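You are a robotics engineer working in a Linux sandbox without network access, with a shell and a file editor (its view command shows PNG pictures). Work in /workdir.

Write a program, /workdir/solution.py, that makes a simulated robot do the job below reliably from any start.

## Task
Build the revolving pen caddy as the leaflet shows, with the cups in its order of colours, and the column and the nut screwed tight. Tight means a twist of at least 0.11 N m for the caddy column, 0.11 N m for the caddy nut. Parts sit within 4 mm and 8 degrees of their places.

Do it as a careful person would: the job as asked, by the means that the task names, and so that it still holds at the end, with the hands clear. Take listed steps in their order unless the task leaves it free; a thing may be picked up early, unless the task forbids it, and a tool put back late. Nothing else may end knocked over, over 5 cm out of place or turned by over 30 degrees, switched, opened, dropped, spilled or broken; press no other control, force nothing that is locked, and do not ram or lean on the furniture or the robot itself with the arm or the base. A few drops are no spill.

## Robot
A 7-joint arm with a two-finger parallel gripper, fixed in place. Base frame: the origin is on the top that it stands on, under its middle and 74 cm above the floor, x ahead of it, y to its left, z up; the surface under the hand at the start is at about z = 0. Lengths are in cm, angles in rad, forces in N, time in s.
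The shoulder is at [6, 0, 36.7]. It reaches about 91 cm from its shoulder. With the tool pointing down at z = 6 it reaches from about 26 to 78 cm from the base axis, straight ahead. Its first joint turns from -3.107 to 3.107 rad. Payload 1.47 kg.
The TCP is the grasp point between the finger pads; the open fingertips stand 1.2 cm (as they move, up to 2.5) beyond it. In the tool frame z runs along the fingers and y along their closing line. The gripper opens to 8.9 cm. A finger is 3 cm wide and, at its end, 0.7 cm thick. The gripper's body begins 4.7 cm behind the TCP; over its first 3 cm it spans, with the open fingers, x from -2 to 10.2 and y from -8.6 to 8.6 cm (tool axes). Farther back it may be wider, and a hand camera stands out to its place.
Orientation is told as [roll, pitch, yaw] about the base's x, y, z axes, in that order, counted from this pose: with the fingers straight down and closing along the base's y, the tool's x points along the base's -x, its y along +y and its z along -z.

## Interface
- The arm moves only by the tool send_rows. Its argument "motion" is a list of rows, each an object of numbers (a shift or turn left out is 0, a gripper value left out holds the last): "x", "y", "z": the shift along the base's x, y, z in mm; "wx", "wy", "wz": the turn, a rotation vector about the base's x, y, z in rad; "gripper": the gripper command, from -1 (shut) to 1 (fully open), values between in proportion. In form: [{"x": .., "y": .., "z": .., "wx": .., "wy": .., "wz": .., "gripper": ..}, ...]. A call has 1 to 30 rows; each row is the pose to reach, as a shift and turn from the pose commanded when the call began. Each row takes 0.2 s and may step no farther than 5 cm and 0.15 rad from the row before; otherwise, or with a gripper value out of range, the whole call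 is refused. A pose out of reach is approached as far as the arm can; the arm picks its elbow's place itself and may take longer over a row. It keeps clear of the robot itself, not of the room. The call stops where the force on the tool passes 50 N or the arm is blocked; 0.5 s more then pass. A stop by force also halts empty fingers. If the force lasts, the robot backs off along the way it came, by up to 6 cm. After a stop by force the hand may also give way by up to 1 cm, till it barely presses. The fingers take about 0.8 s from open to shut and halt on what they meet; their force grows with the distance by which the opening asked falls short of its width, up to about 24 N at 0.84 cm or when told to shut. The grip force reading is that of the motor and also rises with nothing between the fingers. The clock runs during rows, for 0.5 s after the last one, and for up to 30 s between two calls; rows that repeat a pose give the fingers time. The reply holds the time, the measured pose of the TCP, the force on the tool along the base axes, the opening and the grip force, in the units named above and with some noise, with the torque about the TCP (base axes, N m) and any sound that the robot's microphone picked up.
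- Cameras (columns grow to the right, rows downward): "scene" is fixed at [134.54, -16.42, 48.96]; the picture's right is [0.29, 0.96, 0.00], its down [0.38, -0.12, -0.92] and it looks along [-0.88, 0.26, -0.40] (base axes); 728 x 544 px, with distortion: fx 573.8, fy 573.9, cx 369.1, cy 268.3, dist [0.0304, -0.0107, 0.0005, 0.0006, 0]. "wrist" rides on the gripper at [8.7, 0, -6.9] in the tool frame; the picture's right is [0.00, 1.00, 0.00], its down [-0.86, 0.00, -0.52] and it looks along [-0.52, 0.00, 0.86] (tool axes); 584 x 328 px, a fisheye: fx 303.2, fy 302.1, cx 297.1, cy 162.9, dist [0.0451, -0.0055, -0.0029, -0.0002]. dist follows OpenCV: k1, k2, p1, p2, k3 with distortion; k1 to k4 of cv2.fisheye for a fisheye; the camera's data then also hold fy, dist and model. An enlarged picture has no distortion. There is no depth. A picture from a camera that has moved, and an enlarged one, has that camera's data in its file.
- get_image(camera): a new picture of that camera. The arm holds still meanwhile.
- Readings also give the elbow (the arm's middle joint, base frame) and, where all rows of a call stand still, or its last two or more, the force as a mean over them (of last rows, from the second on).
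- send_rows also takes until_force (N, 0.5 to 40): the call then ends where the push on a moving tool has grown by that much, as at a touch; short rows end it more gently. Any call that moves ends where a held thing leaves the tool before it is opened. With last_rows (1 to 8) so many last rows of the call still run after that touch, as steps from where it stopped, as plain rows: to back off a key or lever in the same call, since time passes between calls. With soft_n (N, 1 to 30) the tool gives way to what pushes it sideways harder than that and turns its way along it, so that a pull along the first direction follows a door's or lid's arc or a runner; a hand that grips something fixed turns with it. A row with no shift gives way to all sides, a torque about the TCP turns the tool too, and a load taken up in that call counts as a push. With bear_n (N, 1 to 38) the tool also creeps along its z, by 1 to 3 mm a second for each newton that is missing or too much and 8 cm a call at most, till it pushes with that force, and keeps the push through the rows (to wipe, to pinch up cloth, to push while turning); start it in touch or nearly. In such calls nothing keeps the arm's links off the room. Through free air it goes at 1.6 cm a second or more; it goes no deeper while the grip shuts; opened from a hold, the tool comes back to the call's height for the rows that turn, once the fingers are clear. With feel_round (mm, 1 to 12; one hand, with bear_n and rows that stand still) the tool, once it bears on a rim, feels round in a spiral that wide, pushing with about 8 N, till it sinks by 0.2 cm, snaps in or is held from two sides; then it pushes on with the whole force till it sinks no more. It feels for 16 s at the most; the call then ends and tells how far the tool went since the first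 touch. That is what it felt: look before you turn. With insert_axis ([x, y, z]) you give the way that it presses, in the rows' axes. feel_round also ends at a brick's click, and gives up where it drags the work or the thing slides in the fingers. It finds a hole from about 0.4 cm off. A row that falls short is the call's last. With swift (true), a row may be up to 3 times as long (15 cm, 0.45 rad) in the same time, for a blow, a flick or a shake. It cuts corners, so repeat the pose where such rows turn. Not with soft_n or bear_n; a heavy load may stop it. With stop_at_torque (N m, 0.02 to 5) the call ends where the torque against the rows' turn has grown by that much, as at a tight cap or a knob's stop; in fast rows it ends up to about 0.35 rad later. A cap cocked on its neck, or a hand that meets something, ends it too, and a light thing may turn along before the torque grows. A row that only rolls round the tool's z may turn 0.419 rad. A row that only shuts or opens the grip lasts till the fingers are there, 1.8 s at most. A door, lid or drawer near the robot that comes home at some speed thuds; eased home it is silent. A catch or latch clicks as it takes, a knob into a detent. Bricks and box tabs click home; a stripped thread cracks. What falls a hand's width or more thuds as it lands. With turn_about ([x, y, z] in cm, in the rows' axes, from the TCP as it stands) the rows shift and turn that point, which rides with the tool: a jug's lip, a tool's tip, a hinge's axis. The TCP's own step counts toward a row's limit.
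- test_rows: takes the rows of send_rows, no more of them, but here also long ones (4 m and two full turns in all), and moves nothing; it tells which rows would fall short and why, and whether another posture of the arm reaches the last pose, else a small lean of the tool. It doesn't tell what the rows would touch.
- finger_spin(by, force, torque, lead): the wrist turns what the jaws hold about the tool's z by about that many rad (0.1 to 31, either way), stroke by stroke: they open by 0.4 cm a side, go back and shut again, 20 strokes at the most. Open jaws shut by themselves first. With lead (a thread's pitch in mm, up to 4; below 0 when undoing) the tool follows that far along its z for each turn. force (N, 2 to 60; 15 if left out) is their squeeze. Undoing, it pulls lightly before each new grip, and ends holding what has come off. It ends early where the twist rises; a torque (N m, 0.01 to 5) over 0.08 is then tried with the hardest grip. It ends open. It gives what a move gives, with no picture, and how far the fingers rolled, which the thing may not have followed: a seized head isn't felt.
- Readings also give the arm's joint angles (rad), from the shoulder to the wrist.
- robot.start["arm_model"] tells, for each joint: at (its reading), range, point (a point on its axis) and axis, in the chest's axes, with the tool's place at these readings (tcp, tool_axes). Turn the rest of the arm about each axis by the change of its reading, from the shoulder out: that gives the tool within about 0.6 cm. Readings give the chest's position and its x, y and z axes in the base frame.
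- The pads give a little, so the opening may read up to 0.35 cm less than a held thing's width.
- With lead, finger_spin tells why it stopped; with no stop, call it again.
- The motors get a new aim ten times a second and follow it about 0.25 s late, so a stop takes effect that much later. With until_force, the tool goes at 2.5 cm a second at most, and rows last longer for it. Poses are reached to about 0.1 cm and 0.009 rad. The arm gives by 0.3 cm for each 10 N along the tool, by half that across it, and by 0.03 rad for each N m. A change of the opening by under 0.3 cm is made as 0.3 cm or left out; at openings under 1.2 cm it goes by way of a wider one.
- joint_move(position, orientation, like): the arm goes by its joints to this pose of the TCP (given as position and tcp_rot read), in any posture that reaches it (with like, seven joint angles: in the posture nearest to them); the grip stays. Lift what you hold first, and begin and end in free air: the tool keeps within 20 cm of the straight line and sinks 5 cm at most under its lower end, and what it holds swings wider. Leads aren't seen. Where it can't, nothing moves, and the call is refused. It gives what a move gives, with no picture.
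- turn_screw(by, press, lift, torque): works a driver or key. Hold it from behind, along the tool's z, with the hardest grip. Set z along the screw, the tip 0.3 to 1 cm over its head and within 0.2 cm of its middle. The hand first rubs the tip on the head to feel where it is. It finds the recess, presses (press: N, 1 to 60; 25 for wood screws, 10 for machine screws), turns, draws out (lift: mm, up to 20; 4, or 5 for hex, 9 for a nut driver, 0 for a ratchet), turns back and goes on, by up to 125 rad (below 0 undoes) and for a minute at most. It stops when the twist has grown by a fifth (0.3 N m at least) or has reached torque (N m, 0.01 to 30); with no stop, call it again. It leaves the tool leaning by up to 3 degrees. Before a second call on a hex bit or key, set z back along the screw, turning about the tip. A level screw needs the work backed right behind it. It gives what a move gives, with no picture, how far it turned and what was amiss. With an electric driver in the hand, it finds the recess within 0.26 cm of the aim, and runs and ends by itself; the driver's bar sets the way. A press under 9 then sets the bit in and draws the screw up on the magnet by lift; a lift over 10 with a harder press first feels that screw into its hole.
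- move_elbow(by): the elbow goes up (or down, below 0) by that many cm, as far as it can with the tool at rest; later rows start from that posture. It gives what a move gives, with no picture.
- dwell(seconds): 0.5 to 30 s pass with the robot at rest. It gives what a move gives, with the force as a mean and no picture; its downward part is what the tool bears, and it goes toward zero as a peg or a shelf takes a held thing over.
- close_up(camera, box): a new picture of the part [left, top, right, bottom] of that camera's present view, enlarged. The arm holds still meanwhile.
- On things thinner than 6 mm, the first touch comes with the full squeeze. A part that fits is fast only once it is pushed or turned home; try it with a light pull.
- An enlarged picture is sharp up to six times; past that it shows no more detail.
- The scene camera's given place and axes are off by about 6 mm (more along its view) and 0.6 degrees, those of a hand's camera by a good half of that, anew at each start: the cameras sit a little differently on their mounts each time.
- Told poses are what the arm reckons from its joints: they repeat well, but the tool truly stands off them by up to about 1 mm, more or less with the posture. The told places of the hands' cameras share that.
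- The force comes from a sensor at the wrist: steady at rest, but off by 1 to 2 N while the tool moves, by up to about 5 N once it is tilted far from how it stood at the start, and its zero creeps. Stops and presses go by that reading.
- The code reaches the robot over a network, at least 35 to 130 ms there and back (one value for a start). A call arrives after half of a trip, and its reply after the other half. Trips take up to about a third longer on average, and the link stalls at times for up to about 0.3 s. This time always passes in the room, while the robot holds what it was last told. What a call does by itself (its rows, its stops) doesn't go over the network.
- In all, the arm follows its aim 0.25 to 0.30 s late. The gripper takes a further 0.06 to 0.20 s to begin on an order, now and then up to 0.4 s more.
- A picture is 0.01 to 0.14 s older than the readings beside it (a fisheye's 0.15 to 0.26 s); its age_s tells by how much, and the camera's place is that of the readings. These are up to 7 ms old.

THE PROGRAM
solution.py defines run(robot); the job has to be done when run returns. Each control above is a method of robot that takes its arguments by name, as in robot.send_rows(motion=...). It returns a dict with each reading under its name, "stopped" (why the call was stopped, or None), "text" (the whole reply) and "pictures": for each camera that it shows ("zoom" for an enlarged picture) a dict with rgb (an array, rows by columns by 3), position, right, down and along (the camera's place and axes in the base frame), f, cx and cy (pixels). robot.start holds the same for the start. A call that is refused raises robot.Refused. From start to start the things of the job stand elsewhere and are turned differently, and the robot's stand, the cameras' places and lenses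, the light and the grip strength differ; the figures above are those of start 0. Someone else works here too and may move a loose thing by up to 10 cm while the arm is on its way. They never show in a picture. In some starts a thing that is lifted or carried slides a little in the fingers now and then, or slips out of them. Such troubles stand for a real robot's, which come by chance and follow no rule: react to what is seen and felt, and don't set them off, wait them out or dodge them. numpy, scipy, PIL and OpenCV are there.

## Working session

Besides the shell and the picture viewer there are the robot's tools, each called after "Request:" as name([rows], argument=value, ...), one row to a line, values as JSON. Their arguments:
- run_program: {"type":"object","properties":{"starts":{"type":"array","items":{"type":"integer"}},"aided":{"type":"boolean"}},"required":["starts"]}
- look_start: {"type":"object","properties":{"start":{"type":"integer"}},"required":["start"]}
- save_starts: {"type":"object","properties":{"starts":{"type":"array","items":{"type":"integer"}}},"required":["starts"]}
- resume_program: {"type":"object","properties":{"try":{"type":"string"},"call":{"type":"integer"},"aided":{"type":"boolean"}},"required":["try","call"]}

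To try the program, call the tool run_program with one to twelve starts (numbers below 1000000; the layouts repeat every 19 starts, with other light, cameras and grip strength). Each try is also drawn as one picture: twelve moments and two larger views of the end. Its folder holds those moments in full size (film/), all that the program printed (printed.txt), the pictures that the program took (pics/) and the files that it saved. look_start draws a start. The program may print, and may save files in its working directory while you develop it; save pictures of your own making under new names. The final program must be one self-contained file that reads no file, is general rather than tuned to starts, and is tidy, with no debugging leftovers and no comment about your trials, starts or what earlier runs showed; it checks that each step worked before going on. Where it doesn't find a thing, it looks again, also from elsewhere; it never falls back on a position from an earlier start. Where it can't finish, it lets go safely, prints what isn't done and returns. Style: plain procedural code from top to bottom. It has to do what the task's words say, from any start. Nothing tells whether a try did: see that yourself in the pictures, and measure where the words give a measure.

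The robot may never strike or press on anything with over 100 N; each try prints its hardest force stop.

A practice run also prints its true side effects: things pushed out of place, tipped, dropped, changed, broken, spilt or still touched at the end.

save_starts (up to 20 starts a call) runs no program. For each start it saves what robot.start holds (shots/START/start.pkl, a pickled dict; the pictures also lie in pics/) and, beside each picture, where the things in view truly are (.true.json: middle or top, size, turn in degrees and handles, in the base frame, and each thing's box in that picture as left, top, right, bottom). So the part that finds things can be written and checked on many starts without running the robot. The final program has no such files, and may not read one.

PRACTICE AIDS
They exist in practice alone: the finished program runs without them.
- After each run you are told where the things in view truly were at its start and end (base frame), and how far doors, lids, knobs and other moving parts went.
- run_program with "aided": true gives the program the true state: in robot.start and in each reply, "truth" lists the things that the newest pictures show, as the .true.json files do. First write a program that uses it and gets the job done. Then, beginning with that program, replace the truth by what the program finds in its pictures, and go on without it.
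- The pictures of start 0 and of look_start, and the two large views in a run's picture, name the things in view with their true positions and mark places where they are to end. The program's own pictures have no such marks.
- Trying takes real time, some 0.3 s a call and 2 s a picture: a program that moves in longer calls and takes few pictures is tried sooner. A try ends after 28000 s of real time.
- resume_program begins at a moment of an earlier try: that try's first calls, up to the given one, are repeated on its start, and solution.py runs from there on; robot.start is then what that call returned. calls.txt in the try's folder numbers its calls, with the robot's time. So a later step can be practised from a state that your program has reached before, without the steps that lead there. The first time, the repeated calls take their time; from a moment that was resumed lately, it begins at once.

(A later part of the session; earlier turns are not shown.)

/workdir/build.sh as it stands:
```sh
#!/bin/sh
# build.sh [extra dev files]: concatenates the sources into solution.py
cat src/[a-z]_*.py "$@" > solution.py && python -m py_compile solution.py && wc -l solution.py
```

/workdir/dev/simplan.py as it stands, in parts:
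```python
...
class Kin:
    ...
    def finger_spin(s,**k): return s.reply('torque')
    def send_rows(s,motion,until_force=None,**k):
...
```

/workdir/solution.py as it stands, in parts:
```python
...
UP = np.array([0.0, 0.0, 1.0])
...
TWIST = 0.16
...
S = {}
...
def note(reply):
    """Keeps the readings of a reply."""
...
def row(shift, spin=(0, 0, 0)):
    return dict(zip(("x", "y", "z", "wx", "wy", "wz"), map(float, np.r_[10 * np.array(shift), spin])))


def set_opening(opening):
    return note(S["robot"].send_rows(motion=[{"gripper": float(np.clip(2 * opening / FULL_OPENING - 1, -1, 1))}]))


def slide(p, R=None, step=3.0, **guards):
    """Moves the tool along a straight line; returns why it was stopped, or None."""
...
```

```bash
cd /workdir && cat > dev/nutprobe.py <<'EOF'


# ---- development only: sets the nut on its stud again and again
def _nut(robot):
    T = robot.get_image(camera="wrist").get("truth", []) + robot.get_image(camera="scene").get("truth", [])
    return [next(((np.array(t["centre"]), t.get("tilt")) for t in T if t["name"] == n), (None, None)) for n in ("caddy nut", "caddy column")]
def run(robot):
    np.set_printoptions(precision=2, suppress=True)
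    S.clear(); S["robot"] = robot; note(robot.start)
    home, R = S["p"], S["R"]
    for k, (dx, dy) in enumerate(_TRIALS):
        if k:
            slide(home + [dx, dy, 0], R)
        slide(S["p"] - 1.1 * UP, step=0.25, until_force=5)
        r = note(robot.send_rows(motion=[row(-0.1 * i * UP) for i in range(1, 17)], until_force=5))
        before, t0 = S["p"], r["clock"]
        (n0, a0), (c, _) = _nut(robot) if k else ((None, None), (None, None))
        r2 = note(robot.finger_spin(by=7, force=15, torque=TWIST, lead=1.0))
        (n, a), (c, _) = _nut(robot)
        print(k, (dx, dy), "down", before - home, "F", r["contact_force"], "nut", n0, a0, "->", n, a, "%.0fs" % (r2["clock"] - t0), r2.get("fingers rolled"), r2["stopped"])
        if n is not None and a > 10:
            print(r2["text"][-400:]); return
        r3 = note(robot.finger_spin(by=-14, force=15, lead=-1.0))
        set_opening(0.0)
        slide(np.r_[S["p"][:2], home[2]], step=0.3, until_force=15)
        slide(home, R)
        (n, a), (c, _) = _nut(robot)
        if n is None or n[2] < 21.2:
            print("not off", n, r3["text"][-200:]); return
        home = home + (c - n) * [1, 1, 0] if c is not None else home
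_TRIALS = [(0, 0), (0.15, 0), (-0.15, 0), (0, 0.15), (0, -0.15), (0.25, 0), (-0.25, 0), (0, 0.25), (0, -0.25), (0.33, 0), (0, 0.33)]
EOF
./build.sh dev/nutprobe.py
```

```text
2016 solution.py
```

Request:
resume_program(try="031_start171", call=377, aided=true)

```text
start 171: the program ran to its end; ended at 1367 s after 151 calls; force stops 0; side effects: caddy knob is still touched; picture: runs/032_start171/film.png
truly, at the start (base frame, cm): bearing ring middle [49.8, 1.1, 1.5], turned 2.0 degrees; large deck middle [26.5, 14.5, 2.5], turned 0.0 degrees; brass collar middle [25.8, 0.1, 1.4], turned -91.0 degrees; small deck middle [36.5, -1.5, 2.1], turned 0.0 degrees; red pen cup middle [70.6, 17.0, 4.9], turned -125.0 degrees; yellow pen cup middle [52.9, -5.8, 4.9], turned -32.0 degrees; green pen cup middle [82.7, -3.7, 4.9], turned 72.0 degrees; blue pen cup middle [79.0, 20.5, 4.9], turned 0.0 degrees; orange pen cup middle [79.8, 4.4, 4.9], turned -138.0 degrees; clip pot middle [62.5, 14.3, 2.4], turned 128.0 degrees; clip pot middle [40.5, 10.0, 2.4], turned -87.0 degrees; clip pot middle [64.2, -9.6, 1.9], turned 150.0 degrees; clip pot middle [65.3, 2.5, 2.4], turned 139.0 degrees; caddy column middle [70.0, 3.5, 6.8], turned 0.0 degrees; caddy nut middle [57.7, 3.5, 2.4], turned -131.0 degrees; caddy foot middle [50.0, 13.5, 5.0], turned 0.0 degrees
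truly, at the end (base frame, cm): large deck middle [49.9, 13.3, 5.3], turned 37.0 degrees; brass collar middle [49.9, 13.3, 7.4], turned -156.0 degrees; small deck middle [49.8, 13.2, 16.7], turned 60.0 degrees; red pen cup middle [43.6, 15.2, 8.3], turned 178.0 degrees; yellow pen cup middle [46.1, 7.9, 8.3], turned 37.0 degrees; green pen cup middle [53.8, 7.9, 8.3], turned 169.0 degrees; blue pen cup middle [56.1, 15.4, 8.3], turned -127.0 degrees; orange pen cup middle [49.8, 19.9, 8.3], turned 136.0 degrees; clip pot middle [62.4, 14.2, 2.4], turned 128.0 degrees; clip pot middle [44.8, -0.1, 2.4], turned -96.0 degrees; clip pot middle [64.2, -9.9, 1.9], turned 148.0 degrees; clip pot middle [65.2, 2.4, 2.4], turned 139.0 degrees; caddy column middle [49.9, 13.3, 13.5], turned -81.0 degrees; caddy nut middle [49.9, 13.3, 22.3], turned 49.0 degrees; caddy foot middle [49.9, 13.3, 5.0], turned 0.0 degrees; caddy kit board middle [49.9, 8.4, 1.5], turned 0.0 degrees
0 (0, 0) down [ 0.02  0.16 -1.86] F [0.5, 2.6, 0.3] nut None None -> [50.  13.5 20.3] 0 36s 6.999 None
1 (0.15, 0) down [-0.08 -0.09 -1.53] F [1.0, 1.4, 0.7] nut [49.9 13.4 20.7] 1 -> [50.  13.4 20.4] 0 20s 6.999 None
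2 (-0.15, 0) down [-0.05 -0.07 -1.74] F [0.3, 0.9, 0.9] nut [49.9 13.4 20.4] 0 -> [49.9 13.4 20.3] 0 20s 6.999 None
3 (0, 0.15) down [ 0.08 -0.03 -1.77] F [2.3, 3.0, 0.7] nut [49.9 13.4 20.4] 0 -> [49.9 13.4 20.3] 0 21s 6.999 None
4 (0, -0.15) down [ 0.15 -0.07 -1.76] F [2.2, 2.5, 0.2] nut [49.9 13.4 20.4] 0 -> [49.9 13.4 20.3] 0 21s 6.999 None
5 (0.25, 0) down [ 0.04 -0.08 -1.72] F [0.8, 0.1, 0.8] nut [49.9 13.4 20.4] 0 -> [49.9 13.4 20.3] 0 20s 6.999 None
6 (-0.25, 0) down [ 0.04 -0.14 -1.67] F [1.8, 1.3, 0.1] nut [49.9 13.3 20.6] 1 -> [49.9 13.3 20.3] 0 20s 6.999 None
7 (0, 0.25) down [-0.02 -0.07 -1.79] F [0.9, 1.0, 0.6] nut [49.9 13.3 20.4] 0 -> [49.9 13.3 20.3] 0 20s 6.999 None
8 (0, -0.25) down [ 0.03 -0.14 -1.78] F [-0.2, 0.7, 0.8] nut [49.9 13.3 20.4] 0 -> [49.9 13.3 20.3] 0 20s 6.999 None
9 (0.33, 0) down [ 0.09 -0.09 -1.88] F [0.6, 0.6, 0.9] nut [49.9 13.3 20.4] 0 -> [49.9 13.3 20.3] 0 18s 6.999 None
10 (0, 0.33) down [ 0.01 -0.07 -1.88] F [0.7, 0.0, 0.9] nut [49.9 13.3 20.4] 0 -> [49.9 13.3 20.3] 0 20s 6.999 None
```

```bash
cd /workdir && ./build.sh && cmp solution.py dev/solution_031.py && echo "identical to the tested file"; cat > /tmp/inc.py <<'EOF'
import glob,os,cv2,numpy as np
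ims=[]
for s in (168,170,171,172,174,176):
    d=f'/workdir/runs/031_start{s}'
    rows=[l.split() for l in open(d+'/calls.txt')]
    pics=[(int(r[0]),r[-1]) for r in rows if r[-1] in('get_image','close_up')]
    files=sorted((f for f in glob.glob(d+'/pics/*.png') if not os.path.basename(f).startswith('000')),key=lambda f:int(os.path.basename(f).split('_')[0]))
    for i in range(1,len(pics)):
        if pics[i][1]=='get_image' and pics[i-1][1]=='close_up' and pics[i][0]>70:
            print(s,pics[i-1][0],pics[i][0])
            im=cv2.resize(np.clip(cv2.imread(files[i-1])*1.35,0,255).astype(np.uint8),(330,330))
            ims.append(cv2.putText(im,f'{s}:{pics[i-1][0]}',(5,20),0,.7,(0,255,255),2))
while len(ims)%4: ims.append(ims[0]*0)
cv2.imwrite('/workdir/dev/a.png',np.vstack([np.hstack(ims[i:i+4]) for i in range(0,len(ims),4)]))
EOF
python /tmp/inc.py
```

```text
1985 solution.py
identical to the tested file
168 321 325
170 132 140
170 208 214
171 376 387
172 227 235
174 66 74
176 232 238
```

View /workdir/dev/a.png

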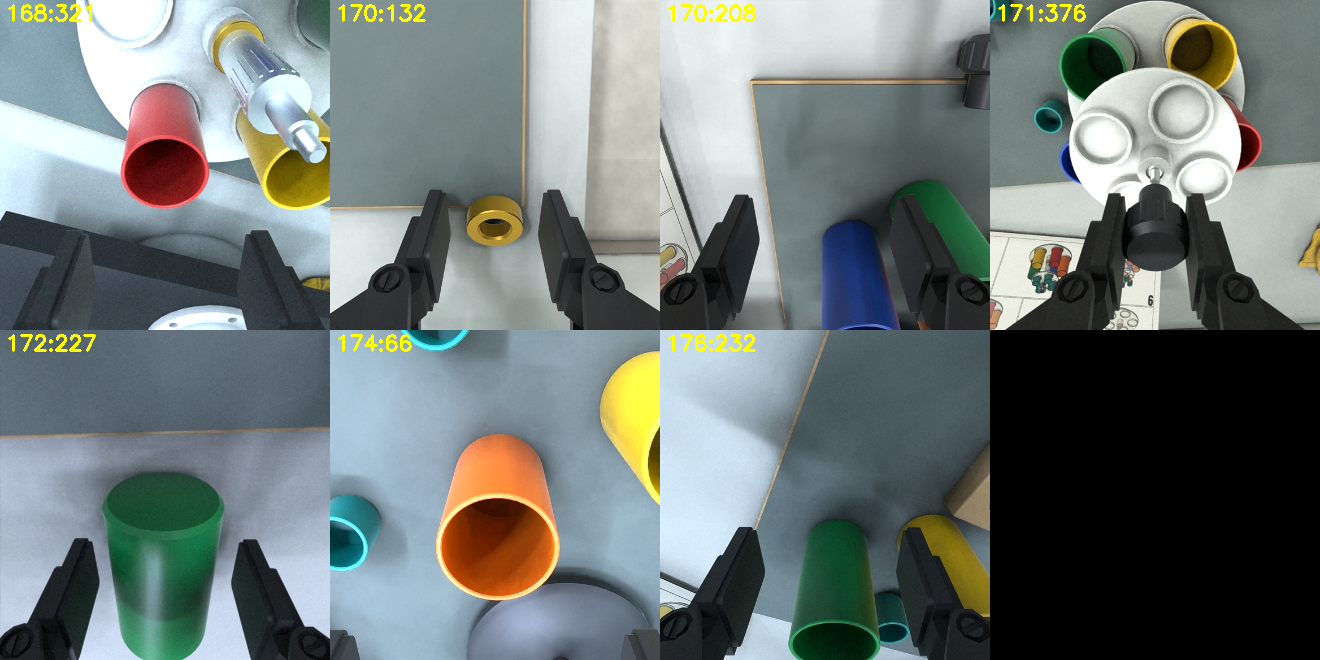

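View /workdir/runs/031_start171/film.png

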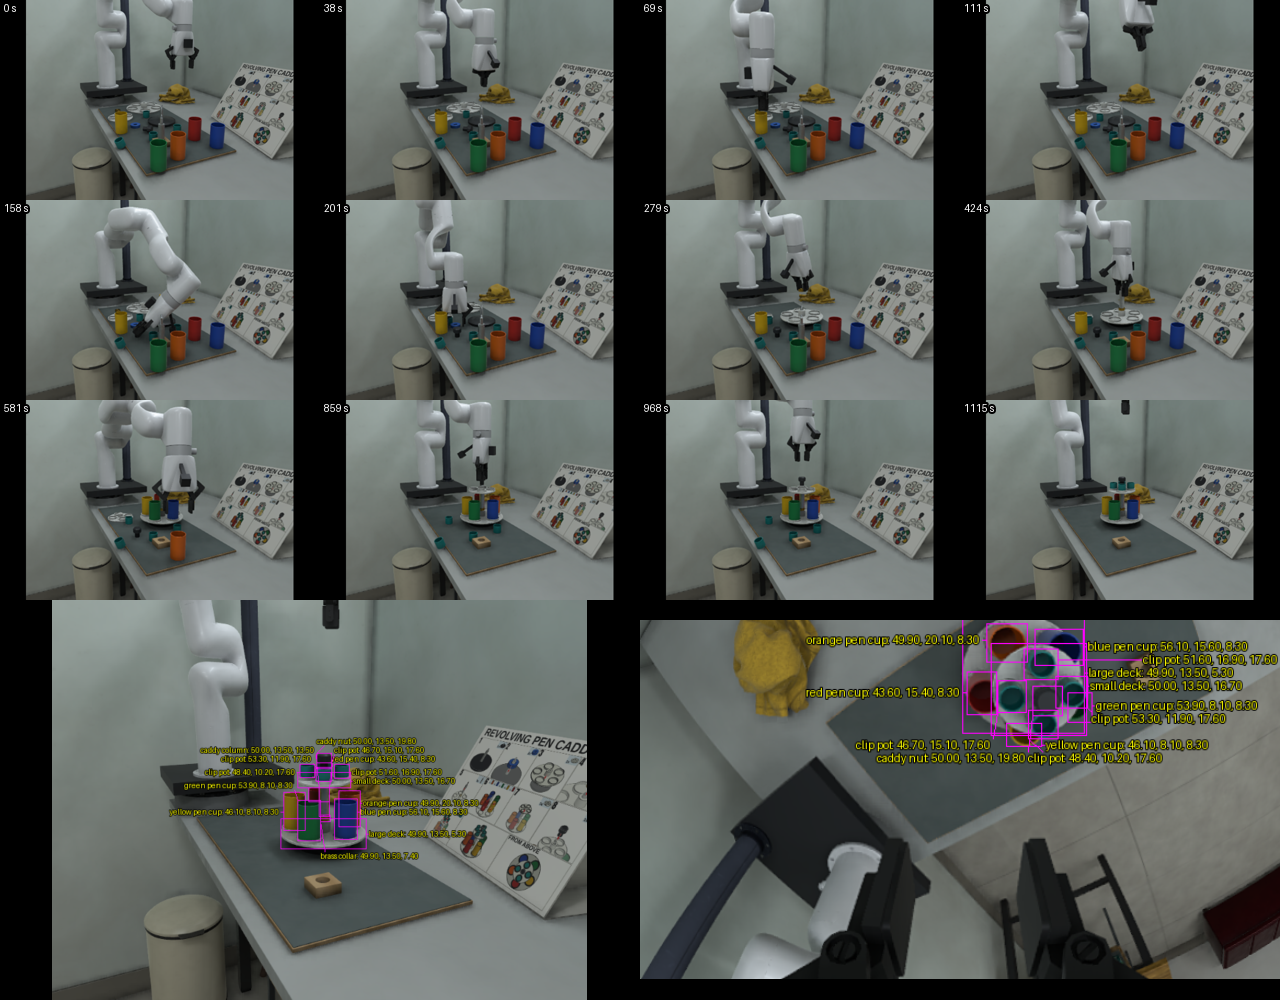

